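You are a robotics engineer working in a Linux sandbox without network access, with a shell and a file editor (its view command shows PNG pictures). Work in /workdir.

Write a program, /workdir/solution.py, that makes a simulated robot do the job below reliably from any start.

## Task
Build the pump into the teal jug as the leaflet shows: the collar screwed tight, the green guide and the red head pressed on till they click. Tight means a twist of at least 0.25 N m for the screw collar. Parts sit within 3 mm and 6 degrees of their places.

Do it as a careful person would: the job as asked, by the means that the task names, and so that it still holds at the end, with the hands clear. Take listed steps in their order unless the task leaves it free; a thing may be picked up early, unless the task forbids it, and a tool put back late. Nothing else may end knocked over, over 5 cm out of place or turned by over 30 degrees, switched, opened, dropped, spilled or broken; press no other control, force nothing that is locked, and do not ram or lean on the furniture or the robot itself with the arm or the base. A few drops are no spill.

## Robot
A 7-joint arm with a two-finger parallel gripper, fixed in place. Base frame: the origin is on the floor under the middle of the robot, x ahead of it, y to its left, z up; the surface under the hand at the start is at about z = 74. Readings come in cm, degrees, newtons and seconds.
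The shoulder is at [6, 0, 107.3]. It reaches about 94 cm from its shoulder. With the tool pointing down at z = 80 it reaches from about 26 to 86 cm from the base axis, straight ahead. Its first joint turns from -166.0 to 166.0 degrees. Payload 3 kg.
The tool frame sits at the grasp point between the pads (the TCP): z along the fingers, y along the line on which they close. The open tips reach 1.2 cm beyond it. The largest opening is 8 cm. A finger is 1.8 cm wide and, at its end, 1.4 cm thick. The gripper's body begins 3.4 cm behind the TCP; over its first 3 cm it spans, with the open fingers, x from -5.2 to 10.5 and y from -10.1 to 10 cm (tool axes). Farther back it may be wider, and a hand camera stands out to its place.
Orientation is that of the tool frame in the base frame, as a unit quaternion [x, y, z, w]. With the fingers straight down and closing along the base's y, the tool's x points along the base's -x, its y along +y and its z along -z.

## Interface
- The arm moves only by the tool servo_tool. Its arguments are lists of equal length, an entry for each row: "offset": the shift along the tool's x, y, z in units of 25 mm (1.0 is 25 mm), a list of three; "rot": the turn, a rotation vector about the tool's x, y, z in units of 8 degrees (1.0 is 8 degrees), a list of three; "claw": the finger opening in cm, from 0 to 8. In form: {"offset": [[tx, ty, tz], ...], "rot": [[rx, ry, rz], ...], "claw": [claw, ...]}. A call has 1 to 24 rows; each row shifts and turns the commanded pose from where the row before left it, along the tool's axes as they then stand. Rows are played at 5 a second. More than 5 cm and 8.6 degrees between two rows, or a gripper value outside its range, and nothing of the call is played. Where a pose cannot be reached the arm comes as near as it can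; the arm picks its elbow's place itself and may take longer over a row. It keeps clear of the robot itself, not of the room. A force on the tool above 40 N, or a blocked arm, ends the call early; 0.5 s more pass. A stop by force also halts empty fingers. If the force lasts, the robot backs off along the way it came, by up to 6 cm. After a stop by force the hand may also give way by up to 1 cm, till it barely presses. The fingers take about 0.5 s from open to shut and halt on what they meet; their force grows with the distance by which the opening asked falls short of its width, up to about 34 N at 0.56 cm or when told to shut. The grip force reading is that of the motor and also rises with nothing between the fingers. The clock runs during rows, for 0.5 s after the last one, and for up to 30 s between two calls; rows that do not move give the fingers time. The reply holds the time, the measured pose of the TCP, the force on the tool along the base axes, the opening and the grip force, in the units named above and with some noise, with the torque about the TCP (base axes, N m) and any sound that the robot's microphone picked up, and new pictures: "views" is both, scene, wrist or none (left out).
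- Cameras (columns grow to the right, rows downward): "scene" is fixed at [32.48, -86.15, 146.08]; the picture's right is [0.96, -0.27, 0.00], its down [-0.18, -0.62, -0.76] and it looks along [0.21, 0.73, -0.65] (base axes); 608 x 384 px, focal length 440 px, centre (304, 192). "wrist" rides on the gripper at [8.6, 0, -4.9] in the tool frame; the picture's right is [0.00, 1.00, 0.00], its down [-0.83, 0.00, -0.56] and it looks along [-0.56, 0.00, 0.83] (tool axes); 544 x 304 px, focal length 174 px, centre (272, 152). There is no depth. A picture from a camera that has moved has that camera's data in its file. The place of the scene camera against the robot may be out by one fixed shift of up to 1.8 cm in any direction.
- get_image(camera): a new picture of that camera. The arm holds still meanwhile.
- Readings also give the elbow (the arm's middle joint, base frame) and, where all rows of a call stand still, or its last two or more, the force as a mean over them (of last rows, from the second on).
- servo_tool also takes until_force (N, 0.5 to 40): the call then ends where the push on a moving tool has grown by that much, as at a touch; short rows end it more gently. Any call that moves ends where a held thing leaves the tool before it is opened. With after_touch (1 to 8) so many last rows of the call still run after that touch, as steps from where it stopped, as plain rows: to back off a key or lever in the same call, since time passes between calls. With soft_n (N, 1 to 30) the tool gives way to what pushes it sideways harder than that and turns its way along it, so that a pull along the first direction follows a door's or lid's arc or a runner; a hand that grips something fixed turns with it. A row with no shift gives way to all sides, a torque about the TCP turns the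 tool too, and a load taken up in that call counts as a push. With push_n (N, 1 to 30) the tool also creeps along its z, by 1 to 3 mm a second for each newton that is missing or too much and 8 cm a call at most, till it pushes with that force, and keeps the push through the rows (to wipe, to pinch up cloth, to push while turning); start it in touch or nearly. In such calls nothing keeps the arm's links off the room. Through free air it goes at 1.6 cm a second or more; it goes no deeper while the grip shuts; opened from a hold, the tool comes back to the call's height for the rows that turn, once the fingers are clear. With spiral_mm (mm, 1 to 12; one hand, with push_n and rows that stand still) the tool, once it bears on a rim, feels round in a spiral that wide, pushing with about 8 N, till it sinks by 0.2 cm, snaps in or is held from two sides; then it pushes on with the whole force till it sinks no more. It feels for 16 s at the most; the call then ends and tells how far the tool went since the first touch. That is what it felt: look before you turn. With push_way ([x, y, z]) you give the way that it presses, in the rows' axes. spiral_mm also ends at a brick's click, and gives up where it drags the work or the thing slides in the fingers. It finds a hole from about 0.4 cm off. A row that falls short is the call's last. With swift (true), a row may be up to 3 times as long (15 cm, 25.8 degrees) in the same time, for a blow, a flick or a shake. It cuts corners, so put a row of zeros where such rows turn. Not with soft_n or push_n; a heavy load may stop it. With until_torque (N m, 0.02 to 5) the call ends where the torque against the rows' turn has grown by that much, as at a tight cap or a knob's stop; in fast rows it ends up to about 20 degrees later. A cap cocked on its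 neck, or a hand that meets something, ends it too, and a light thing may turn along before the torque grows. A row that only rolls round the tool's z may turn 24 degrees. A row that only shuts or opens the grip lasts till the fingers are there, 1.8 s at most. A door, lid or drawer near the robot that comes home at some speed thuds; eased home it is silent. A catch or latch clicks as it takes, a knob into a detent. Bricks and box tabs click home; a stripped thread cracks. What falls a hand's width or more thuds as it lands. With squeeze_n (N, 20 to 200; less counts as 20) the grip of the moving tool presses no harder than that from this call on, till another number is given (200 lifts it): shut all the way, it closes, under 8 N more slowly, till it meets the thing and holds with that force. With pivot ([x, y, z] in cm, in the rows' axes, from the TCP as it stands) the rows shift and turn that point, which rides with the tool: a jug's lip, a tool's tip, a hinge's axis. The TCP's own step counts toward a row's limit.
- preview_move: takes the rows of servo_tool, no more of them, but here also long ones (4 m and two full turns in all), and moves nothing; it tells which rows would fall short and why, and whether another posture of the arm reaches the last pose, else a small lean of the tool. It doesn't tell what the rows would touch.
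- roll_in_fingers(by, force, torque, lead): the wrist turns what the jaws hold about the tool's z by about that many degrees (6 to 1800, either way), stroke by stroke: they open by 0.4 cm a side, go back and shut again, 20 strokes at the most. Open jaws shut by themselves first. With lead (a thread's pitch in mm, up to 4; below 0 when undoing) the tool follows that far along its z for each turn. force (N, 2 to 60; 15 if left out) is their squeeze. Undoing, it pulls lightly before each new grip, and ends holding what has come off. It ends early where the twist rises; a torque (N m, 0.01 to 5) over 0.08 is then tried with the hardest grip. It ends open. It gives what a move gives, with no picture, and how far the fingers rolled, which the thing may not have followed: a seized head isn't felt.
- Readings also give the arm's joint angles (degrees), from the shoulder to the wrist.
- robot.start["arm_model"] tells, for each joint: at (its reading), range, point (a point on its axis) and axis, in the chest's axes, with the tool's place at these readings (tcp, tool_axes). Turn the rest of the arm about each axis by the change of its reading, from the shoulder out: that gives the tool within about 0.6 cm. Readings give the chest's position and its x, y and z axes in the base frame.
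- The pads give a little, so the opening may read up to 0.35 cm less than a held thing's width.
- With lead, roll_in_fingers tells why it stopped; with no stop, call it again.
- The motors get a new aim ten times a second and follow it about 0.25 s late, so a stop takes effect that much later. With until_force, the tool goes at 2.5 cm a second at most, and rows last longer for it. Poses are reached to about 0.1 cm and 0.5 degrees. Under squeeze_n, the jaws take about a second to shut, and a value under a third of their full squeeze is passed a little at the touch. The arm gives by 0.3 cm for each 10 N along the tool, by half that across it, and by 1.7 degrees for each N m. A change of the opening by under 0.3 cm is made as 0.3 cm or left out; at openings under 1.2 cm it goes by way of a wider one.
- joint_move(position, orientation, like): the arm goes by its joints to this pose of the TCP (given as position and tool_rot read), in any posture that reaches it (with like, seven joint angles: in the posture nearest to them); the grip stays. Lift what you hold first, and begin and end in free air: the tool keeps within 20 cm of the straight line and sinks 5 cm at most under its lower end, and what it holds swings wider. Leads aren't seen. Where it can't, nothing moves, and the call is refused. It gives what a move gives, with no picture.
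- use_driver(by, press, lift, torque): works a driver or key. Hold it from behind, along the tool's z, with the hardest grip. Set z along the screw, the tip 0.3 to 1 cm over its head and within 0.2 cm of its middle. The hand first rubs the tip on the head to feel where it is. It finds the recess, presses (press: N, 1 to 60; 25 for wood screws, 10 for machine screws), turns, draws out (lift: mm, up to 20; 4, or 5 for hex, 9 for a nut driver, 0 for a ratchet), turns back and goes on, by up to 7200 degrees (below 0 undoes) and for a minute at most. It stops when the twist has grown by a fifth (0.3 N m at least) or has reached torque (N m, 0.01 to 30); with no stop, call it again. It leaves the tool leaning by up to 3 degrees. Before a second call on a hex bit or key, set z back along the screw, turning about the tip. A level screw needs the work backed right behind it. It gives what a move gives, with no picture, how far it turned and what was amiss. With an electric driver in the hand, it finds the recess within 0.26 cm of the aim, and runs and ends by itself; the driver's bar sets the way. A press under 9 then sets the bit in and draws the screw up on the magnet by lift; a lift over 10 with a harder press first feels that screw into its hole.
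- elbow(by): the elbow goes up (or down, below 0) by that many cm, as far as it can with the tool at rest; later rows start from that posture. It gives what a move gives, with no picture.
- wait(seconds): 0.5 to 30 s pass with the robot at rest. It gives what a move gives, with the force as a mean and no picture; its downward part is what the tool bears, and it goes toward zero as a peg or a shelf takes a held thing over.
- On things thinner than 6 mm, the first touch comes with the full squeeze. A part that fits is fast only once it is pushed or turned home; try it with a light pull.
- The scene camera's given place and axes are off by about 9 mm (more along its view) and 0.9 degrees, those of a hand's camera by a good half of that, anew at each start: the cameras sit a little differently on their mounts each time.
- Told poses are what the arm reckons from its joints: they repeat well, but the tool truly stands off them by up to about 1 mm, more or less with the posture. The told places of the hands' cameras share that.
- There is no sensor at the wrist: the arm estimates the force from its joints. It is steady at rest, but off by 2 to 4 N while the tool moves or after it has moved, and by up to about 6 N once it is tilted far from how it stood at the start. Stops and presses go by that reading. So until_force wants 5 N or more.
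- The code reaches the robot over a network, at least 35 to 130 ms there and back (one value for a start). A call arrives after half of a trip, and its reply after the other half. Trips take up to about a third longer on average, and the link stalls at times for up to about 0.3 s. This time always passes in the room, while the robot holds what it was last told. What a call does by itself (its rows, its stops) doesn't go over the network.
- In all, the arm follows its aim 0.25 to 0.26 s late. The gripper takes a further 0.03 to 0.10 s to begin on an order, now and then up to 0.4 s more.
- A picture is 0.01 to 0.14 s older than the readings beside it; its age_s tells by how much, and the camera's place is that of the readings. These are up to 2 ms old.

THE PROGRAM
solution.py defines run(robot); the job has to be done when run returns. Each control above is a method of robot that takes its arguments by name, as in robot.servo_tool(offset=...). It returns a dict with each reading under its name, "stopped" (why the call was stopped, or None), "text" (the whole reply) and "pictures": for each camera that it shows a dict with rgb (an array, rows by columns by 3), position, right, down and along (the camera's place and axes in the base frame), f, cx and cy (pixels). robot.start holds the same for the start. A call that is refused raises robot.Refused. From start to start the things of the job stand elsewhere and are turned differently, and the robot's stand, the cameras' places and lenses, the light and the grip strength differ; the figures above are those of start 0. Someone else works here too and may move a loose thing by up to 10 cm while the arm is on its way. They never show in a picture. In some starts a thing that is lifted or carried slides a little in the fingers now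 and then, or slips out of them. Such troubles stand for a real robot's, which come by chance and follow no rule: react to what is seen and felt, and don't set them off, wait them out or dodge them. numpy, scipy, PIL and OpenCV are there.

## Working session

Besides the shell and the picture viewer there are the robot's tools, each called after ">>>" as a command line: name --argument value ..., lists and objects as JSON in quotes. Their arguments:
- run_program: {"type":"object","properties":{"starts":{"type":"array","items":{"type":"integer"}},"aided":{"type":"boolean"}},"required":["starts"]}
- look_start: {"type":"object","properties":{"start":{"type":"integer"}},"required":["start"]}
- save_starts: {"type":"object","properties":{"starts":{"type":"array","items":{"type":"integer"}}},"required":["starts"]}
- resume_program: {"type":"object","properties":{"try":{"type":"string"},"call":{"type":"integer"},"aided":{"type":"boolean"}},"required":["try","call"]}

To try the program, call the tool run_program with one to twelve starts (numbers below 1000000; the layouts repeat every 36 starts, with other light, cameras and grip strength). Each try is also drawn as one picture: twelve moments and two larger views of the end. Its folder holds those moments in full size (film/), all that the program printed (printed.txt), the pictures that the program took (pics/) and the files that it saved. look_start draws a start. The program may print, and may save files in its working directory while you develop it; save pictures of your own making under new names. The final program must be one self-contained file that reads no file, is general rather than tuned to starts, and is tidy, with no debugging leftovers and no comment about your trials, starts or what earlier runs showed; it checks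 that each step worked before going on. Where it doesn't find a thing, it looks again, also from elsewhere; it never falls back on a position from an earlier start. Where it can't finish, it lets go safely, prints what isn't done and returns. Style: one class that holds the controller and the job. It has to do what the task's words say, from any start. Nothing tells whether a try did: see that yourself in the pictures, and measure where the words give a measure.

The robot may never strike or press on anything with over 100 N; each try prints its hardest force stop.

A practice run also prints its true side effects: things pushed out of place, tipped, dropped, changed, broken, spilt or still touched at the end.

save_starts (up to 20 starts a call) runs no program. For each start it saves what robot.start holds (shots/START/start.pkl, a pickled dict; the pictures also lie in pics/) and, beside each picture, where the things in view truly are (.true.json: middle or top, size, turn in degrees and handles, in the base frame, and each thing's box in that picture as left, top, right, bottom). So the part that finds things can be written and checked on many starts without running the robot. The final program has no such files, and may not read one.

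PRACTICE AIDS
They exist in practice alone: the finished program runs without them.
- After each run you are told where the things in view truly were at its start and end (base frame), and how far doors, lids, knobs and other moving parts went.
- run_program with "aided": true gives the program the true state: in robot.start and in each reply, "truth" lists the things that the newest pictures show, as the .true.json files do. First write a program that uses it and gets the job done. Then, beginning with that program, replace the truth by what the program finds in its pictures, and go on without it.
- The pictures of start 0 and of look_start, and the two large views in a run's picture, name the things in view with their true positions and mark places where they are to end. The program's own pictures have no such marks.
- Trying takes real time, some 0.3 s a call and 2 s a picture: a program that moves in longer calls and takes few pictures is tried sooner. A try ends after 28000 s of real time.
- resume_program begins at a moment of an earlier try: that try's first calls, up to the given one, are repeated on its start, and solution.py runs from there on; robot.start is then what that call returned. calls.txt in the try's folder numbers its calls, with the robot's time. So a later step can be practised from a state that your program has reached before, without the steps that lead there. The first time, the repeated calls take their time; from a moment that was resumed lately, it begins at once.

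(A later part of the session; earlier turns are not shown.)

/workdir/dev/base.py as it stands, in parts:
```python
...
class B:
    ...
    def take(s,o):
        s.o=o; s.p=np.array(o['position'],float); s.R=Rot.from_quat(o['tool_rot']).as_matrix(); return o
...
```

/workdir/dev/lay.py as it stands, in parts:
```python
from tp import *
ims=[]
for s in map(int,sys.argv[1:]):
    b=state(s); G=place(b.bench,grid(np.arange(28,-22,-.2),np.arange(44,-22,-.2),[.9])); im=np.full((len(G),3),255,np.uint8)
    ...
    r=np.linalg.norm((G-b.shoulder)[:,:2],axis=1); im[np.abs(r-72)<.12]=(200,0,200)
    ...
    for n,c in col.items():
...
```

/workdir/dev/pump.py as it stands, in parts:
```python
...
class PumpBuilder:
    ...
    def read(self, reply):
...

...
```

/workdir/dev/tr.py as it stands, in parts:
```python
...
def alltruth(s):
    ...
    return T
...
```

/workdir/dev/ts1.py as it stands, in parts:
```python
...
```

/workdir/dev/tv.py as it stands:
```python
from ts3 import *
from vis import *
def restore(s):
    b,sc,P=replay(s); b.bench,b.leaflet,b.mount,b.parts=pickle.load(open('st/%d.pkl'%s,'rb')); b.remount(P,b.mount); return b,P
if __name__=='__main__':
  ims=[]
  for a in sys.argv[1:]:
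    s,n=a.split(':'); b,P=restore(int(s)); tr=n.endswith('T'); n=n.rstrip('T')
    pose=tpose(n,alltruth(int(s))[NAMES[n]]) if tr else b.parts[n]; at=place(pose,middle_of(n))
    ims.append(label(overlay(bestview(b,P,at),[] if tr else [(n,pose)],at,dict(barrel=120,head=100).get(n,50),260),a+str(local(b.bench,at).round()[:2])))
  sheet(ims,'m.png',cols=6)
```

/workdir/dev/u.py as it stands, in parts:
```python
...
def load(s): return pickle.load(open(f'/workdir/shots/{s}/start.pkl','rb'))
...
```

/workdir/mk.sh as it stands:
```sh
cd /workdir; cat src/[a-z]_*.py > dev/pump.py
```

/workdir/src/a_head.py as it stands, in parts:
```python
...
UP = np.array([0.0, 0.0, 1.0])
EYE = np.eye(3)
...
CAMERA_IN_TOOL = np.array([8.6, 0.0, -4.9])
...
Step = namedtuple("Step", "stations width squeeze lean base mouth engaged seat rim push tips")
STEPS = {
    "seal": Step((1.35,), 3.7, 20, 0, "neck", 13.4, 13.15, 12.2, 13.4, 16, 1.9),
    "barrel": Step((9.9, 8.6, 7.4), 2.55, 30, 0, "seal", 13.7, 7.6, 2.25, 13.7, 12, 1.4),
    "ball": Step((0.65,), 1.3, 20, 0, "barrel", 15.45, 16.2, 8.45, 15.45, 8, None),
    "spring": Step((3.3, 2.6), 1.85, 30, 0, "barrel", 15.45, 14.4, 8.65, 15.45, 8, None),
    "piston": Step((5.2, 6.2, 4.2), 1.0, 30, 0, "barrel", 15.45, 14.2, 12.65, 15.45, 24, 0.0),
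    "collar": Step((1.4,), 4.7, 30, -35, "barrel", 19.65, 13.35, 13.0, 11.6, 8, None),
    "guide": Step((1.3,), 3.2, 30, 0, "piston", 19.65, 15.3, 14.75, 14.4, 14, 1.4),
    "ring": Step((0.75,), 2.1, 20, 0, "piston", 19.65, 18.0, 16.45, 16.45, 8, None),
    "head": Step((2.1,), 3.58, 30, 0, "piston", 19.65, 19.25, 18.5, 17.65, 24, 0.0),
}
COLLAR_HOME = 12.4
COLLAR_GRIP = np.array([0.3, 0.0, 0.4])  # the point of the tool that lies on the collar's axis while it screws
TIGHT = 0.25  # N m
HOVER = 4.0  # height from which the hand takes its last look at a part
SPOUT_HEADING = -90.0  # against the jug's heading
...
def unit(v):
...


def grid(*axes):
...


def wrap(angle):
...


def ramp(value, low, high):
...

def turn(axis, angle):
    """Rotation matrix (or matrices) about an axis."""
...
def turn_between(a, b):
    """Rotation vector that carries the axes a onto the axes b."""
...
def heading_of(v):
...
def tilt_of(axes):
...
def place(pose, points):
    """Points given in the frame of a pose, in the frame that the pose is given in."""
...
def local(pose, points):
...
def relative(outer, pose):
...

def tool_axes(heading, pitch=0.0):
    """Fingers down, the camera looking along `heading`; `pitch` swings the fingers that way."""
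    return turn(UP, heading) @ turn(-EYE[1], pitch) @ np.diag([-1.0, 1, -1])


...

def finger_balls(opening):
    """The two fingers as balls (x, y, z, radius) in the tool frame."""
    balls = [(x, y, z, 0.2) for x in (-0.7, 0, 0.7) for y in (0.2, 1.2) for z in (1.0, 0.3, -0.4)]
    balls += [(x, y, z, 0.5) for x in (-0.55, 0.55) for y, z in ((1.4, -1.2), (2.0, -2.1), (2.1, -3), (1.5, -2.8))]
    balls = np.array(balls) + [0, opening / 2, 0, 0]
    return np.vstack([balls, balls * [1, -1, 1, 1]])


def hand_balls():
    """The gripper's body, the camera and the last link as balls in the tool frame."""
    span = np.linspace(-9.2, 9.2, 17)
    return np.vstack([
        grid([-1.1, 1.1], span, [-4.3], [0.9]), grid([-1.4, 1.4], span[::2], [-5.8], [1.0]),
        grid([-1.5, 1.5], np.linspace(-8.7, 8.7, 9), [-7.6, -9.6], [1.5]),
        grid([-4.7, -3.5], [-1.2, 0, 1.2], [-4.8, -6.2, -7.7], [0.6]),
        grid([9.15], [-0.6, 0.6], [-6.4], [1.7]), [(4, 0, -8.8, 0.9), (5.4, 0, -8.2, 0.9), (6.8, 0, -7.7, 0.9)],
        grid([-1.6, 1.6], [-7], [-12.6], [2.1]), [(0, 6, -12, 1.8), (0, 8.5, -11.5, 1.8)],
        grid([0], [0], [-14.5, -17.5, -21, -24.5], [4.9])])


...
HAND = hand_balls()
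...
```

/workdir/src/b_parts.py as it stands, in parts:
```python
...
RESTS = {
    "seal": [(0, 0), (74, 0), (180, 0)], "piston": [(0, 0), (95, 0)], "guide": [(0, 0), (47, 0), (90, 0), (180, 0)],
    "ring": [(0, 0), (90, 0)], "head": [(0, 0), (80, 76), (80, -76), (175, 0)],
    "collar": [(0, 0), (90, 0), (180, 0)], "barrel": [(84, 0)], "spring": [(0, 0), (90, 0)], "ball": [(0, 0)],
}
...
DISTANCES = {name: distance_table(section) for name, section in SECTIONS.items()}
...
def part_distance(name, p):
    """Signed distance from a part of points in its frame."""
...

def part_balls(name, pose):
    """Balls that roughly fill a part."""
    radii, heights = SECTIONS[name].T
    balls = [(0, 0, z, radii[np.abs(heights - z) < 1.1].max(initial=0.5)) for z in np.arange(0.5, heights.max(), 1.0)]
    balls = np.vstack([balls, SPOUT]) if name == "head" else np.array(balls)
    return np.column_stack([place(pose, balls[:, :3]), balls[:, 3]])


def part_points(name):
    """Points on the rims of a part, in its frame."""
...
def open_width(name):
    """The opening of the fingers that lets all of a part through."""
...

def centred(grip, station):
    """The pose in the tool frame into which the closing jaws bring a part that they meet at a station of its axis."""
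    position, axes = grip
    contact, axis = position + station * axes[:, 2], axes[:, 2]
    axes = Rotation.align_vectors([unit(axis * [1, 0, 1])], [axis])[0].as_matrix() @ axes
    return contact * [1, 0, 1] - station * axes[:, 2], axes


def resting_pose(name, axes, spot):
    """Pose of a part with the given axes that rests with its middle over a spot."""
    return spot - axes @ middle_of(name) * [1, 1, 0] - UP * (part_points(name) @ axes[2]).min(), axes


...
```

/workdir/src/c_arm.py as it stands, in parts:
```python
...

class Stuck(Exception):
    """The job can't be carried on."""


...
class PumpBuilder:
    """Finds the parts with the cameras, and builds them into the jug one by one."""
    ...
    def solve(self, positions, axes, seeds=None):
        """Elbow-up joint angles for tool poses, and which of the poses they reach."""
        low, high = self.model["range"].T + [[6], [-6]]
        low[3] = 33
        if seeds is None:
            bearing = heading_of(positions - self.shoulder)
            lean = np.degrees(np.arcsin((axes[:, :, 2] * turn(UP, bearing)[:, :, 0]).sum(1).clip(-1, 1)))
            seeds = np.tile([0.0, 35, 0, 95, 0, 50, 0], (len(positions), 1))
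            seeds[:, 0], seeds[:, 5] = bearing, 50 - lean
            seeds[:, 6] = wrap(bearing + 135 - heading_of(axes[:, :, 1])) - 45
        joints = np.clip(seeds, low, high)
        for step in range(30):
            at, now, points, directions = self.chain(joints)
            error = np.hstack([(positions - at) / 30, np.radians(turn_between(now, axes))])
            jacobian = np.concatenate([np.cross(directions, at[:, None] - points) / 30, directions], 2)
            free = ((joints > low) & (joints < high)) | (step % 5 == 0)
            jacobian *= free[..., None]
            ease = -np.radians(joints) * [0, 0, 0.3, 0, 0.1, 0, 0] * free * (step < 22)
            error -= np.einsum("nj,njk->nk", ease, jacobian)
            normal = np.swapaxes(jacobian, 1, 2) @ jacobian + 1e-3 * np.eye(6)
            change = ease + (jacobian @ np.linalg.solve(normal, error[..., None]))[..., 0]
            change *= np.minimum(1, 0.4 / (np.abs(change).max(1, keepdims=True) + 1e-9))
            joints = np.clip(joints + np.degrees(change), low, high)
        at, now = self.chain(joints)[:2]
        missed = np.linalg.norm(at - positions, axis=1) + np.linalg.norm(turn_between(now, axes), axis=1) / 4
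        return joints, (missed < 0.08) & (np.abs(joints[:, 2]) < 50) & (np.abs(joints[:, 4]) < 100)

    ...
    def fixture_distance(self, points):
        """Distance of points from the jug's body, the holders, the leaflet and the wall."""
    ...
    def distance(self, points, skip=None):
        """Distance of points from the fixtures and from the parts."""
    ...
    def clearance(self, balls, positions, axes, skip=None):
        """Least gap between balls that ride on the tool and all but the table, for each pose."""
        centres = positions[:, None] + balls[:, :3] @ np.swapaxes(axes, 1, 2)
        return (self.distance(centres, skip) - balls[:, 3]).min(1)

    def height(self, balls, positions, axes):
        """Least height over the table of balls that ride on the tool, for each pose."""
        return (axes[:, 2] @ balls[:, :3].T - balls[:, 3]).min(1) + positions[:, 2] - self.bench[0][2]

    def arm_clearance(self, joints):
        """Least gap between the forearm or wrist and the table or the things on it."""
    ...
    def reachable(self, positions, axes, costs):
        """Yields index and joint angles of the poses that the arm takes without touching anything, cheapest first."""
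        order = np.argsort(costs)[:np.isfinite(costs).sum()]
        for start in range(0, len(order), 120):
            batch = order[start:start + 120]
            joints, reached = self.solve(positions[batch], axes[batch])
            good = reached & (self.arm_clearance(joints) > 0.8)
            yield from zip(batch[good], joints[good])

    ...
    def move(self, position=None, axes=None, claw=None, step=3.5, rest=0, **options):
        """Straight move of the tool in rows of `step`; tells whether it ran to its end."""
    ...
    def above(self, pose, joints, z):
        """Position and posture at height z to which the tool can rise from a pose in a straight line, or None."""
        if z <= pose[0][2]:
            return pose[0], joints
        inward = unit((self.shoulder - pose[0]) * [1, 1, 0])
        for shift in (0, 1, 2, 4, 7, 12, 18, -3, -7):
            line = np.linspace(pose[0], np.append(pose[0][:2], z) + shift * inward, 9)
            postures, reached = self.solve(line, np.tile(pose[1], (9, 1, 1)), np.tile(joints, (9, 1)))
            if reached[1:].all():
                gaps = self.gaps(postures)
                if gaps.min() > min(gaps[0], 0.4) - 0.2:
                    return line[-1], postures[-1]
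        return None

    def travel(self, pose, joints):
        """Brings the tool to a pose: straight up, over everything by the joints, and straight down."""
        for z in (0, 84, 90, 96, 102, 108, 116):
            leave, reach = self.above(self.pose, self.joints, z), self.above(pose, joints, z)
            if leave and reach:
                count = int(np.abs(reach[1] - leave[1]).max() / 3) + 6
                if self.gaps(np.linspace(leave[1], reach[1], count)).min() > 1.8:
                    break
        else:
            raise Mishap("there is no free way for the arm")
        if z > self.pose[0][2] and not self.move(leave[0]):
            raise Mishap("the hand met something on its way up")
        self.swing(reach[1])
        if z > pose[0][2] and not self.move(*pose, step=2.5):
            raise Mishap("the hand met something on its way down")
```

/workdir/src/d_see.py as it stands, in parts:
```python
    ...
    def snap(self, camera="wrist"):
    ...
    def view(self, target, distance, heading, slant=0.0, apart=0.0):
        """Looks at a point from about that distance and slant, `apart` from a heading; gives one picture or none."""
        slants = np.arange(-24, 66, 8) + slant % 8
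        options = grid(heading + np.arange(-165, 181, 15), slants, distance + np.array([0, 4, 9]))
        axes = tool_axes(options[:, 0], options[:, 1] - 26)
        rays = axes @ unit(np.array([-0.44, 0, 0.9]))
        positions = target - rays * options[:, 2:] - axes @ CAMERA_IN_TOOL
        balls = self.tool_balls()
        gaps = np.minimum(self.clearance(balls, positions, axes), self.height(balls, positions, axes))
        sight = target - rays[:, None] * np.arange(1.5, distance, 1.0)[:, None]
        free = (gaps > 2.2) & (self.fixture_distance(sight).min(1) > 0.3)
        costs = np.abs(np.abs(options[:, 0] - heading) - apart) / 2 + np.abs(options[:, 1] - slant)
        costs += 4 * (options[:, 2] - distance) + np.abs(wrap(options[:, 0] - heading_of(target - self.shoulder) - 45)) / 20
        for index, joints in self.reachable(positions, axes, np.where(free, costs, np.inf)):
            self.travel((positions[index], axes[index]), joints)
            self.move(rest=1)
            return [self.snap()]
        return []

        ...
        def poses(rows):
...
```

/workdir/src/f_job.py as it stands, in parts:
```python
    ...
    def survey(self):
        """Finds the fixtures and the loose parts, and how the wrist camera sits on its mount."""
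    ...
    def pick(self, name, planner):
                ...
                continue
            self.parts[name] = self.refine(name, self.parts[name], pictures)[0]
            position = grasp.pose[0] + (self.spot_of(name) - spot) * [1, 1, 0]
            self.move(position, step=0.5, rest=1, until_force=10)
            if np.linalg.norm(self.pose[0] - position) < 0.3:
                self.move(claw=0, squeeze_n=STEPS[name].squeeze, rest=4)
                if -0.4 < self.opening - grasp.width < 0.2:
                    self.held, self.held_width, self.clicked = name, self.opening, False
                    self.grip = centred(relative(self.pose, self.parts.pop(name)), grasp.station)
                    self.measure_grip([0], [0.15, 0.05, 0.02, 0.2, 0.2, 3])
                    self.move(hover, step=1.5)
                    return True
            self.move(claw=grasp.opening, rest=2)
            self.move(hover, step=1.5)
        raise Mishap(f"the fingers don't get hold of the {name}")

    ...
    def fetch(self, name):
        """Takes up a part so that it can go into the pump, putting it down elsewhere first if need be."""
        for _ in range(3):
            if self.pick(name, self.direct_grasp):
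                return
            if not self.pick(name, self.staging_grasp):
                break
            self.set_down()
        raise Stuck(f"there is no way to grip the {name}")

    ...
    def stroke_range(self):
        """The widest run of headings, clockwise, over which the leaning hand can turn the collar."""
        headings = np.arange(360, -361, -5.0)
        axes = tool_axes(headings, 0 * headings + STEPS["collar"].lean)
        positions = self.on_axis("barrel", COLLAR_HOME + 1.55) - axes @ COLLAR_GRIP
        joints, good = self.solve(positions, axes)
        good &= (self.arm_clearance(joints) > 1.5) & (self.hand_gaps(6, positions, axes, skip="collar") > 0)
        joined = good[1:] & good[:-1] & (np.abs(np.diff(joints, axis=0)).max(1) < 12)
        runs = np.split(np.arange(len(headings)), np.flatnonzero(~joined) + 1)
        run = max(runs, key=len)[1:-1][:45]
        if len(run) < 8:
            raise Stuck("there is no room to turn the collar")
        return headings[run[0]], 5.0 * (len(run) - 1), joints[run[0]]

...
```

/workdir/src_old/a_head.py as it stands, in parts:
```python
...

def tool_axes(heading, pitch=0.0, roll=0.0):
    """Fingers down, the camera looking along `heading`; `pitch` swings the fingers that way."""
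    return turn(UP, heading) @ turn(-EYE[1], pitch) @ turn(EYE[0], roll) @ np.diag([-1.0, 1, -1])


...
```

```bash
cd /workdir && python - <<'E'
p='/workdir/src/a_head.py'; s=open(p).read()
a=s.index('STEPS = {'); b=s.index('COLLAR_GRIP')
s=s[:a]+'''STEPS = {
    "seal": Step((1.35,), 3.7, 20, 0, "neck", 13.4, 13.15, 12.2, 13.4, 16, 1.9),
    "barrel": Step((9.9, 8.6, 7.4), 2.55, 30, 0, "seal", 13.7, 7.6, 2.18, 13.7, 12, 1.4),
    "ball": Step((0.65,), 1.3, 20, 0, "barrel", 15.4, 16.2, 8.15, 15.4, 8, None),
    "spring": Step((3.3, 2.6), 1.85, 30, 0, "barrel", 15.4, 14.4, 8.6, 15.4, 8, None),
    "piston": Step((5.2, 6.2, 4.2), 1.0, 30, 0, "barrel", 15.4, 14.2, 12.57, 15.4, 24, 0.0),
    "collar": Step((1.4,), 4.7, 30, -35, "barrel", 19.6, 13.35, 13.0, 11.6, 8, None),
    "guide": Step((1.3,), 3.2, 30, 0, "piston", 19.6, 15.3, 14.66, 14.35, 14, 1.4),
    "ring": Step((0.75,), 2.1, 20, 0, "piston", 19.6, 18.0, 16.36, 16.36, 8, 1.4),
    "head": Step((2.1,), 3.58, 30, 0, "piston", 19.6, 19.25, 18.42, 17.6, 24, 0.0),
}
PUSH_FITS, SNAP_FITS = ("seal", "barrel", "guide", "head"), ("guide", "head")
COLLAR_HOME = 12.35
'''+s[b:]
open(p,'w').write(s)
E
sh mk.sh; cd dev; (OMP_NUM_THREADS=1 python ts3.py 0 18 > a.txt &  OMP_NUM_THREADS=1 python ts3.py 18 35 > b.txt; wait); cut -c1-150 a.txt b.txt | grep "MISS\|!!"; OMP_NUM_THREADS=1 python lay.py 13 14 18 23 29 31 1 12 24 25
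```

```text
14 0.85 [ 0.03 -0.08 -0.03 -0.28 -0.07  0.02] spr 0.63+0.76 0.1/0 | bal 0.37+0.45 25.1/0!! 18s
24 0.88 [ 0.01 -0.01 -0.02 -0.01 -0.05 -0.01] spr 0.68+0.68 0.1/0 | bal 0.54+0.55 32.3/0!! 18s
25 0.86 [ 0.04 -0.   -0.01 -0.03 -0.06  0.05] spr 0.63+0.73 0.0/0 | bal 0.43+0.63 19.3/0!! 18s
```

View /workdir/dev/m.png

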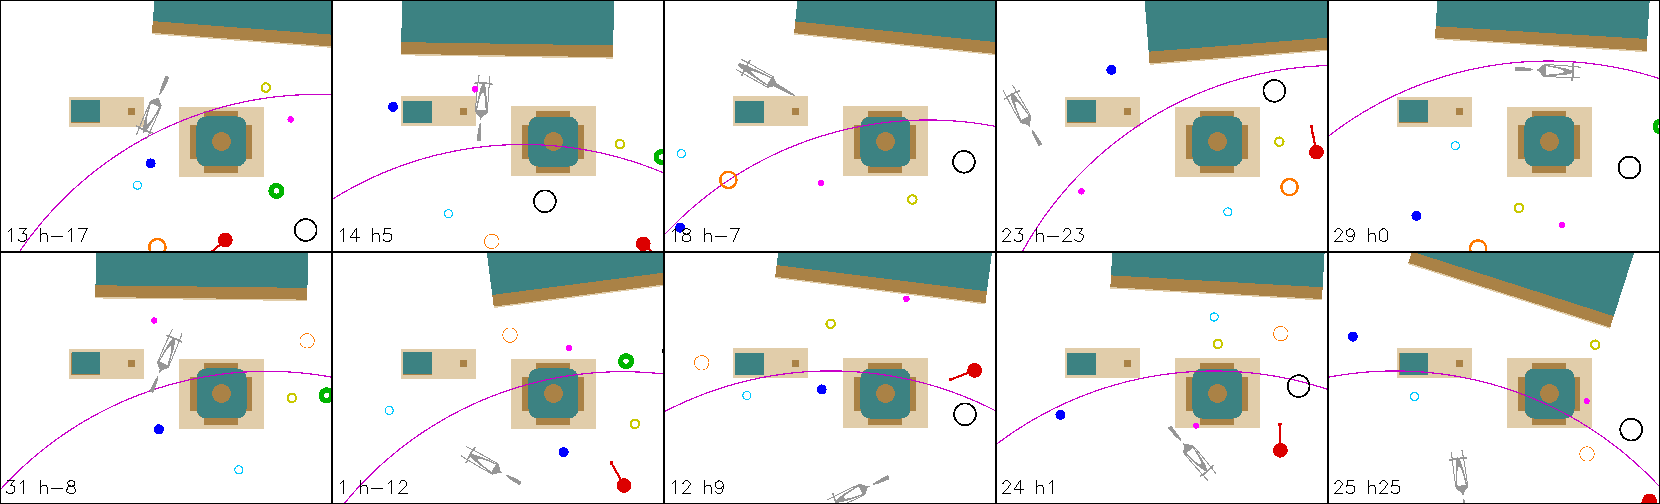

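```bash
cd /workdir && python - <<'E'
p='/workdir/src/a_head.py'; s=open(p).read()
a=s.index('def finger_balls'); b=s.index('def hand_balls')
s=s[:a]+'''def finger_balls(opening):
    """The two fingers as balls (x, y, z, radius) in the tool frame, for one opening or for an array of them."""
    balls = [(x, y, z, 0.2) for x in (-0.7, 0, 0.7) for y in (0.2, 1.2) for z in (1.0, 0.3, -0.4)]
    balls += [(x, y, z, 0.5) for x in (-0.55, 0.55) for y, z in ((1.4, -1.2), (2.0, -2.1), (2.1, -3), (1.5, -2.8))]
    balls = np.array(balls) + np.multiply.outer(opening, [[0, 0.5, 0, 0]])
    return np.concatenate([balls, balls * [1, -1, 1, 1]], -2)


def carried(balls, positions, axes):
    """The centres of balls that ride on the tool, for each of its poses."""
    return positions[:, None] + balls[..., :3] @ np.swapaxes(axes, 1, 2)


'''+s[b:]
s=s.replace('''def tool_axes(heading, pitch=0.0):
    """Fingers down, the camera looking along `heading`; `pitch` swings the fingers that way."""
    return turn(UP, heading) @ turn(-EYE[1], pitch) @ np.diag([-1.0, 1, -1])''','''def tool_axes(heading, pitch=0.0, roll=0.0):
    """Fingers down, the camera looking along `heading`; `pitch` swings the fingers that way, `roll` across it."""
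    return turn(UP, heading) @ turn(EYE[0], roll) @ turn(-EYE[1], pitch) @ np.diag([-1.0, 1, -1])''')
s=s.replace("grid([0], [0], [-14.5, -17.5, -21, -24.5], [4.9])","grid([0], [0], [-14.3, -16.5, -19, -22, -25], [4.7])")
s=s.replace("HOVER = 4.0 ","TRAVEL_Z = 100.0  # height to which the hand has to be able to rise from wherever it goes\nHOVER = 4.0 ")
open(p,'w').write(s)

p='/workdir/src/b_parts.py'; s=open(p).read()
s=s.replace('''def part_balls(''','''def width_at(name, stations):
    """The width of a part at some places along its axis."""
    radii = maximum_filter(((DISTANCES[name] < 0) * np.arange(260)).max(1), 11) / 40
    return 2 * radii[np.round((stations + 4) * 40).astype(int)]


def part_balls(''')
open(p,'w').write(s)

p='/workdir/src/c_arm.py'; s=open(p).read()
s=s.replace('''        """Elbow-up joint angles for tool poses, and which of the poses they reach."""''','''        """Elbow-up joint angles for tool poses, and by how much they miss them: zero where they reach them."""''')
s=s.replace("        low[3] = 33\n","        low[2:5], high[2:5] = (-50, 33, -100), (50, 156, 100)\n")
s=s.replace("        return joints, (missed < 0.08) & (np.abs(joints[:, 2]) < 50) & (np.abs(joints[:, 4]) < 100)","        return joints, np.maximum(missed - 0.08, 0)")
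s=s.replace('''        centres = positions[:, None] + balls[:, :3] @ np.swapaxes(axes, 1, 2)
        return (self.distance(centres, skip) - balls[:, 3]).min(1)''','''        return (self.distance(carried(balls, positions, axes), skip) - balls[..., 3]).min(1)''')
s=s.replace('''        return (axes[:, 2] @ balls[:, :3].T - balls[:, 3]).min(1) + positions[:, 2] - self.bench[0][2]''','''        return (carried(balls, positions, axes)[..., 2] - balls[..., 3]).min(1) - self.bench[0][2]''')
s=s.replace('''            joints, reached = self.solve(positions[batch], axes[batch])
            good = reached & (self.arm_clearance(joints) > 0.8)
            yield from zip(batch[good], joints[good])''','''            joints, missed = self.solve(positions[batch], axes[batch])
            good = np.flatnonzero((missed == 0) & (self.arm_clearance(joints) > 0.8))
            for i in good[np.argsort((costs[batch] + strain(joints))[good])]:
                yield batch[i], joints[i]

    def accessible(self, pose, joints):
        """Whether the hand can come down to a pose from the height at which it travels."""
        return bool(self.above(pose, joints, pose[0][2] + HOVER) and self.above(pose, joints, TRAVEL_Z))''')
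s=s.replace('''            postures, reached = self.solve(line, np.tile(pose[1], (9, 1, 1)), np.tile(joints, (9, 1)))
            if reached[1:].all():''','''            postures, missed = self.solve(line, np.tile(pose[1], (9, 1, 1)), np.tile(joints, (9, 1)))
            if not missed[1:].any():''')
s=s.replace('''class Stuck(Exception):''','''def strain(joints):
    """How awkward some postures of the arm are."""
    return 3 * ramp(np.abs(joints[:, 2]), 15, 45) + 2 * ramp(joints[:, 3], 142, 156) + 2 * ramp(joints[:, 5], 15, -15)


class Stuck(Exception):''')
s=s.replace("for z in (0, 84, 90, 96, 102, 108, 116):","for z in (0, 84, 90, 95, TRAVEL_Z, 105, 110, 116):")
open(p,'w').write(s)

p='/workdir/src/f_job.py'; s=open(p).read()
s=s.replace('''        joints, good = self.solve(positions, axes)
        good &= (self.arm_clearance(joints) > 1.5) & (self.hand_gaps(6, positions, axes, skip="collar") > 0)''','''        joints, missed = self.solve(positions, axes)
        good = (missed == 0) & (self.arm_clearance(joints) > 1.5) & (self.hand_gaps(6, positions, axes, "collar") > 0)''')
open(p,'w').write(s)

p='/workdir/src/d_see.py'; s=open(p).read()
s=s.replace('''        costs = np.abs(np.abs(options[:, 0] - heading) - apart) / 2 + np.abs(options[:, 1] - slant)
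        costs += 4 * (options[:, 2] - distance) + np.abs(wrap(options[:, 0] - heading_of(target - self.shoulder) - 45)) / 20
        for index, joints in self.reachable(positions, axes, np.where(free, costs, np.inf)):
            self.travel((positions[index], axes[index]), joints)
            self.move(rest=1)
            return [self.snap()]
''','''        costs = (np.abs(np.abs(options[:, 0] - heading) - apart) / 24 + np.abs(options[:, 1] - slant) / 12
                 + (options[:, 2] - distance) / 3
                 + np.abs(wrap(options[:, 0] - heading_of(target - self.shoulder) - 45)) / 200)
        for i, joints in self.reachable(positions, axes, np.where(free, costs, np.inf)):
            if self.accessible((positions[i], axes[i]), joints):
                self.travel((positions[i], axes[i]), joints)
                self.move(rest=1)
                return [self.snap()]
''')
open(p,'w').write(s)
E
cat > src/e_plan.py <<'E'

    # ---------------------------------------------------------------- planning

    def hand_gaps(self, opening, positions, axes, skip=None):
        """For each tool pose, the room that fingers and hand have to spare; below zero they come too near."""
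        fingers = finger_balls(opening + 0 * positions[:, 0])
        over_table = self.height(fingers, positions, axes) - 0.08
        gaps = np.minimum(over_table * np.where(over_table > 0, 10, 2), self.height(HAND, positions, axes) - 0.3)
        for balls, margin in ((fingers, 0.1), (np.broadcast_to(HAND, (len(axes),) + HAND.shape), 0.35)):
            rows = gaps > -1.5
            if rows.any():
                room = self.clearance(balls[rows], positions[rows], axes[rows], skip) - margin
                gaps[rows] = np.minimum(gaps[rows], room)
        return gaps

    def own_gaps(self, name, opening, positions, axes):
        """For each tool pose, the gap between a loose part and the fingers or the hand that are to take it."""
        return np.min([(part_distance(name, local(self.parts[name], carried(balls, positions, axes))) - balls[..., 3]).min(1)
                       for balls in (finger_balls(opening), HAND + [0, 0, 0, 0.2])], 0)

    def is_lying(self, name):
        return name != "ball" and abs(self.parts[name][1][2, 2]) < 0.9

    def direct_grasp(self, name):
        """The best level grasp with which a loose part can go straight into the pump, if there is one."""
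        step, pose = STEPS[name], self.parts[name]
        headings = heading_of(pose[1][:, 2]) + np.array([0, 180]) if self.is_lying(name) else np.arange(-180, 180, 10)
        useless = set()
        for slack, shifts in ((1.3, [0]), (0.8, [0, -0.4, 0.4])):
            heading, pitch, choice, low, ahead = grid(headings, np.arange(-45, 35, 5), range(len(step.stations)),
                                                      [0.3, 0.55, 0.75], shifts).T
            axes, stations = tool_axes(heading, pitch), np.take(step.stations, choice.astype(int))
            pad = 0.3 * UP - low[:, None] * axes[:, 2] + ahead[:, None] * np.cross(axes[:, 2], EYE[1])
            contacts = place(pose, np.outer(stations, UP))
            positions = contacts - np.einsum("nij,nj->ni", axes, pad)
            fits = (np.abs(pad[:, 0]) < 0.6) & (pad[:, 2] < 0.9)
            fits[fits] = self.own_gaps(name, step.width + 0.3, positions[fits], axes[fits]) > 0
            gaps = np.full(len(axes), -1.0)
            gaps[fits] = self.hand_gaps(step.width + slack, positions[fits], axes[fits], name)
            axis = pose[1][:, 2] @ axes
            lean = np.degrees(np.arctan2(-axis[:, 0], -axis[:, 2]))
            eyes = positions + HOVER * UP + axes @ CAMERA_IN_TOOL
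            sight = contacts + (eyes - contacts) * np.linspace(0.1, 0.9, 9)[:, None, None]
            costs = (np.abs(lean - step.lean) / 12 + choice + low + 3 * np.abs(ahead) + 4 * ramp(gaps, 1.2, 0)
                     + 3 * (self.fixture_distance(sight).min(0) < 0.3)
                     + np.abs(wrap(heading - heading_of(pose[0] - self.shoulder) - 30)) / 150)
            if name == "head":
                costs += 3 * np.abs(axes[:, :, 1] @ pose[1][:, 0])
            for i, joints in self.reachable(positions, axes, np.where(gaps > 0, costs, np.inf)):
                tool, kind = (positions[i], axes[i]), (round(lean[i]), choice[i], low[i], heading[i] * (name == "head"))
                grip = gripped(name, relative(tool, pose), stations[i])
                if kind in useless or not self.seating(name, grip):
                    useless.add(kind)
                elif self.accessible(tool, joints):
                    return Grasp(tool, joints, step.width + slack, step.width, stations[i])
        return None

    def judge_grasps(self, name, rows, laying_costs):
        """Tool poses, postures, openings, room to spare and costs for rows of the values that `any_grasp` varies."""
        side, skew, pitch, roll, station, pad_x, pad_z, aside, slack = rows.T
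        pose, width = self.parts[name], width_at(name, station)
        heading = heading_of(pose[1][:, 2]) + 180 * np.round(side) if self.is_lying(name) else 360 * side
        level, axes = tool_axes(heading, pitch), tool_axes(heading + skew, pitch, roll)
        contacts, pad = place(pose, np.outer(station, UP)), np.column_stack([pad_x, aside, pad_z])
        positions = contacts - np.einsum("nij,nj->ni", axes, pad)
        opening = np.minimum(width + slack + 2 * np.abs(aside), 8)
        shut = self.own_gaps(name, width + 0.3, contacts - np.einsum("nij,nj->ni", level, pad * [1, 0, 1]), level)
        room = np.min([self.hand_gaps(opening, positions, axes, name), 5 * shut,
                       self.clearance(finger_balls(width), positions, axes, name)]
                      + [2 * self.own_gaps(name, opening, positions + rise * UP, axes) - 0.3 for rise in (0, 0.6)], 0)
        joints, near = np.zeros((len(rows), 7)), room >= min(np.median(room), -0.3)
        joints[near], missed = self.solve(positions[near], axes[near])
        room[near] = np.minimum(room[near], self.arm_clearance(joints[near]) - 0.7) - 2 * missed - 0.5 * (missed > 0)
        axis = pose[1][:, 2] @ level
        costs = (np.abs(roll) / 25 + np.abs(skew) / 15 + np.abs(aside) / 1.5 + np.abs(pad_x) + 3 * ramp(pad_z, 0.6, 1)
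                 + np.abs(station - STEPS[name].stations[0]) / 8 + strain(joints) / 3
                 + np.interp(np.arctan2(-axis[:, 0], -axis[:, 2]), *laying_costs)
                 - 10 * np.minimum(room, 0.4) - 20 * np.minimum(room, 0) + 100 * ~near)
        return positions, axes, joints, opening, room, costs

    def any_grasp(self, name):
        """A grasp that gets a part out of a tight spot, leaning or drawing it between the jaws if need be."""
        stations = (0.8, 12.8) if name == "barrel" else STEPS[name].stations
        low, high = np.transpose([(0, 1), np.multiply((-25, 25), self.is_lying(name)), (-60, 40), (-35, 35),
                                  (min(stations), max(stations)), (-0.55, 0.55), (-0.3, 0.9), (-3, 3), (0.5, 2)])
        leans = np.arange(-180, 181, 6.0)
        grips = [(0.6 * UP - STEPS[name].stations[0] * axes[2], axes.T) for axes in tool_axes(0, leans)]
        laying_costs = (np.radians(leans), [self.laying(name, grip)[0] * (name != "ball") for grip in grips])
        random = np.random.default_rng(len(self.false_leads))
        rows = random.uniform(low, high, (3000, len(low)))
        rows[::2, [1, 7]] *= 0.1
        costs = self.judge_grasps(name, rows, laying_costs)[-1]
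        for count, spread in zip(np.geomspace(200, 8, 24).astype(int), np.geomspace(0.2, 0.01, 24)):
            parents, brood = rows[np.argsort(costs)[:count], None], max(4, 400 // count)
            changes = random.normal(0, spread, (count, brood, len(low))) * (high - low)
            changes *= random.random(changes.shape) < 0.6
            broods = np.clip(parents + changes * (np.arange(brood) > 0)[:, None], low, high)
            costs = self.judge_grasps(name, np.vstack(broods), laying_costs)[-1].reshape(count, brood)
            rows, costs = broods[np.arange(count), costs.argmin(1)], costs.min(1)
        positions, axes, joints, openings, room, costs = self.judge_grasps(name, rows, laying_costs)
        self.last_any = (rows[costs.argmin()], room[costs.argmin()])
        for i in np.argsort(costs):
            if room[i] > -0.05 and self.accessible((positions[i], axes[i]), joints[i]):
                return Grasp((positions[i], axes[i]), joints[i], openings[i], width_at(name, rows[i, 4]), rows[i, 4])
        return None

    def release_height(self, name, grip):
        """How far down into the pump the hand can take a part."""
        fingers = finger_balls(STEPS[name].width)
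        return max(STEPS[name].seat, STEPS[name].rim + 0.12 - (local(grip, fingers[:, :3])[:, 2] - fingers[:, 3]).min())

    def seating(self, name, grip):
        """The axes that a part so gripped is to have over the jug, and the arm's posture there; None if it can't."""
        step, release = STEPS[name], self.release_height(name, grip)
        if release > step.engaged:
            return None
        spins = [heading_of(self.parts["neck"][1][:, 0]) + SPOUT_HEADING] if name == "head" else np.arange(0, 360, 10)
        upright = turn(UP, np.array(spins))
        axes = upright @ grip[1].T
        positions = self.parts["neck"][0] + release * UP - axes @ grip[0]
        gaps = self.hand_gaps(open_width(name), positions, axes)
        costs = np.linalg.norm(turn_between(self.pose[1], axes), axis=1) / 100 + 3 * ramp(gaps, 1.0, 0)
        costs += np.abs(wrap(heading_of(axes[:, :, 1]) - heading_of(positions - self.shoulder) - 135)) / 80
        for i, joints in self.reachable(positions, axes, np.where(gaps > 0, costs, np.inf)):
            line = positions[i] + np.outer(step.mouth + np.array([1.5, 6]) - release, UP)
            joints, missed = self.solve(line, axes[[i, i]], np.array([joints, joints]))
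            if not missed.any():
                return upright[i], joints[0]
        return None

    def laying(self, name, grip):
        """The best way to put down a part so gripped: its cost, the hand's pitch and the height to let go from."""
        pitches = np.arange(-70, 50, 2.0)
        axes = tool_axes(0, pitches)
        lowest = (place(grip, part_points(name)) @ axes[:, 2].T).min(0)
        positions = self.bench[0] - np.outer(lowest, UP)
        drops = np.max([0.4 - self.height(HAND, positions, axes), 0 * pitches + 0.05,
                        0.1 - self.height(finger_balls(STEPS[name].width), positions, axes)], 0)
        misses = np.abs(tilt_of(axes @ grip[1])[:, None] - [tilt for tilt, _ in RESTS[name]])
        costs = (misses / 4 + 30 * (misses > 14) + 10 * np.arange(len(RESTS[name]))).min(1) + 2.5 * drops
        best = np.where(drops < 2.5, costs, np.inf).argmin()
        return costs[best], pitches[best], drops[best]

    def laying_pose(self, name, grip):
        """Tool pose and posture that put a part down on a free spot nearby, where it is easy to grip."""
        _, pitch, drop = self.laying(name, grip)
        spots = place(self.bench, grid(np.arange(-26, 10, 3), np.arange(-36, 42, 3), [0]))
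        room = np.min([self.distance(spots + UP, name), self.distance(spots + 9 * UP, name) - 2], 0)
        costs = np.linalg.norm(spots - self.pose[0], axis=1) / 12 + 10 * ramp(room, 12, 4)
        costs += 10 * ramp(np.abs(np.linalg.norm((spots - self.shoulder)[:, :2], axis=1) - 54), 6, 16) ** 2
        spot, heading = grid(np.argsort(costs)[:12], np.arange(-180, 180, 15)).T
        spot, axes = spot.astype(int), tool_axes(heading, pitch)
        offset = resting_pose(name, tool_axes(0, pitch) @ grip[1], drop * UP)[0] - tool_axes(0, pitch) @ grip[0]
        positions = spots[spot] + turn(UP, heading) @ offset
        gaps = self.hand_gaps(open_width(name), positions, axes, name)
        costs = costs[spot] + 4 * ramp(gaps, 0.2, 0)
        costs += np.abs(wrap(heading - heading_of(positions - self.shoulder) - 45)) / 60
        for i, joints in self.reachable(positions, axes, np.where(gaps > -0.1, costs, np.inf)):
            if self.accessible((positions[i], axes[i]), joints):
                return (positions[i], axes[i]), joints
        raise Stuck(f"there is no room to put the {name} down")
E
python - <<'E'
p='/workdir/src/b_parts.py'; s=open(p).read()
a=s.index('def centred('); b=s.index('def resting_pose(')
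s=s[:a]+'''def gripped(name, pose, station):
    """The pose in the tool frame into which the closing jaws bring a part that they meet at a station of its axis."""
    contact, axis = place(pose, station * UP), pose[1][:, 2]
    axes = Rotation.align_vectors([unit(axis * [1, 0, 1])], [axis])[0].as_matrix() @ pose[1]
    axes = tool_axes(0) if name == "ball" else axes
    return contact * [1, 0, 1] - station * axes[:, 2], axes


'''+s[b:]
open(p,'w').write(s)
p='/workdir/src/a_head.py'; s=open(p).read()
s=s.replace('''PUSH_FITS,''','''Grasp = namedtuple("Grasp", "pose joints opening width station")
PUSH_FITS,''')
open(p,'w').write(s)
p='/workdir/src/f_job.py'; s=open(p).read()
s=s.replace("centred(relative(","gripped(name, relative(").replace("self.staging_grasp","self.any_grasp")
open(p,'w').write(s)
E
sh mk.sh; cd dev; cat > tp.py <<'E'
from tv import *
import copy
def state(s):
    st=survey(s)[0]; b=PumpBuilder(SimpleNamespace(start=st)); b.bench,b.leaflet,b.mount,b.parts=pickle.load(open('st/%d.pkl'%s,'rb'))
    if s in(14,24,25): t=alltruth(s)['valve ball']; b.parts['ball']=(np.array(t['centre'])-.62*UP,EYE)
    return b
if __name__=='__main__':
  for s in (range(*map(int,sys.argv[1:])) if ',' not in sys.argv[1] else eval(sys.argv[1])):
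    b=state(s); out=[]; t0=time.time(); start=dict(b.parts)
    for n in STEPS:
        g=b.direct_grasp(n)
        if not g:
            now=b.parts; b.parts=dict(start); t1=time.time(); g=b.any_grasp(n); b.parts=now
            out.append('%s %s room %.2f %s'%(n,'ok' if g else 'NONE',b.last_any[1],b.last_any[0].round(1))+' %.0fs'%(time.time()-t1))
        b.parts[n]=(b.bench[0]+UP*(COLLAR_HOME if n=='collar' else STEPS[n].seat),EYE); b.seated.append(n)
    print(s,'\n   '.join(out),flush=True)
E
(OMP_NUM_THREADS=1 python tp.py 0 18 > a.txt 2>&1 &  OMP_NUM_THREADS=1 python tp.py 18 35 > b.txt 2>&1; wait); cat a.txt b.txt | sed 's/  */ /g'
```

```text
0 barrel ok room 0.42 [ 1. -0. -36.5 -0.1 8.9 -0. 0.5 -0. 1.5] 5s
1 ball ok room 0.32 [ 0.5 0. 0.4 -0.1 0.6 -0.4 0.7 2.3 0.7] 4s
2 barrel ok room 0.41 [ 0.8 0. -16.6 0.1 3.8 0. 0.4 0. 0.9] 6s
3 
4 ring ok room 0.47 [ 0.6 0. -0.8 0.1 0.8 -0. 0.6 -0. 1.4] 5s
5 
6 barrel ok room 0.47 [ 0.9 0.1 -10.3 -0.3 3.8 -0. 0.5 0. 0.8] 5s
7 barrel ok room 0.43 [ 1. 0.3 -45.8 0. 6.1 -0.1 0.6 0. 1. ] 5s
8 collar ok room 0.06 [ 0.7 0. -19.1 -6.2 1.4 -0.1 0.6 -0. 1.8] 5s
9 
10 guide ok room 0.40 [ 0.4 0. -3.2 -1.2 1.3 -0.2 0.5 -0. 0.8] 5s
11 barrel ok room 0.43 [ 0.3 -0. 21.9 -1.3 10.1 0. 0.5 -0.1 2. ] 6s
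12 ball NONE room -2.68 [ 0.2 0. 35.3 9.6 0.6 0.2 0.9 -2.1 0.5] 4s
13 barrel ok room 0.43 [ 0. -0.1 -1.3 0.1 3.7 0. 0.6 1.8 0.8] 5s
14 barrel ok room 0.41 [ 0.4 0.1 15.5 0.1 11.7 -0.1 0.3 0.5 0.9] 5s
15 
16 
17 seal NONE room -0.98 [ 1. 0. 20.4 8.9 1.4 0. 0.9 2.3 1.4] 4s
 barrel ok room 0.48 [ 0.6 -4.8 -15.6 0.1 2.8 -0. 0.6 0. 1.3] 5s
18 barrel ok room 0.40 [ 0.6 5.5 -39.2 -11.7 3.6 -0.5 0.6 0.4 1.2] 5s
19 
20 barrel ok room 0.47 [ 0.5 1.5 6.6 -0.1 5.8 0. 0.5 0. 1.1] 5s
21 
22 guide ok room 0.06 [ 0.6 0. -28.7 -11.5 1.3 -0.6 0.7 0.1 1.4] 5s
 ring ok room 0.41 [ 0.7 0. -25.5 0.1 0.8 -0.2 0.8 2.6 1.3] 4s
23 barrel ok room 0.40 [ 0.7 -9. -34.8 -0.1 1.3 -0.5 0.6 0.1 0.9] 5s
24 ball ok room 0.14 [ 1. 0. 16.3 4.9 0.6 0. 0.9 2.6 0.6] 5s
 ring ok room 0.40 [ 0.7 0. 5.2 0.1 0.8 -0.5 0.7 -0.6 1.1] 5s
25 ball NONE room -0.11 [ 0.8 0. -46.7 -0.7 0.6 -0.4 0.8 1.6 1. ] 5s
 ring NONE room -1.14 [ 0.6 0. -29.4 -14.6 0.8 -0.4 0.9 0. 1.8] 3s
26 
27 
28 
29 barrel ok room 0.39 [ 0.6 16.7 8.8 -21.1 12.8 -0.1 0.5 0.3 1.2] 5s
30 
31 barrel ok room 0.43 [ 1. 6.8 -6.9 0.4 12.8 0. 0.2 0.1 1.9] 5s
32 ring ok room 0.35 [ 0.1 0. -12.5 1. 0.8 -0.1 0.8 2.6 0.7] 5s
33 
34 barrel ok room 0.41 [ 0.5 -0. -4.6 11.4 9.9 0. 0.5 0. 1.7] 5s
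```

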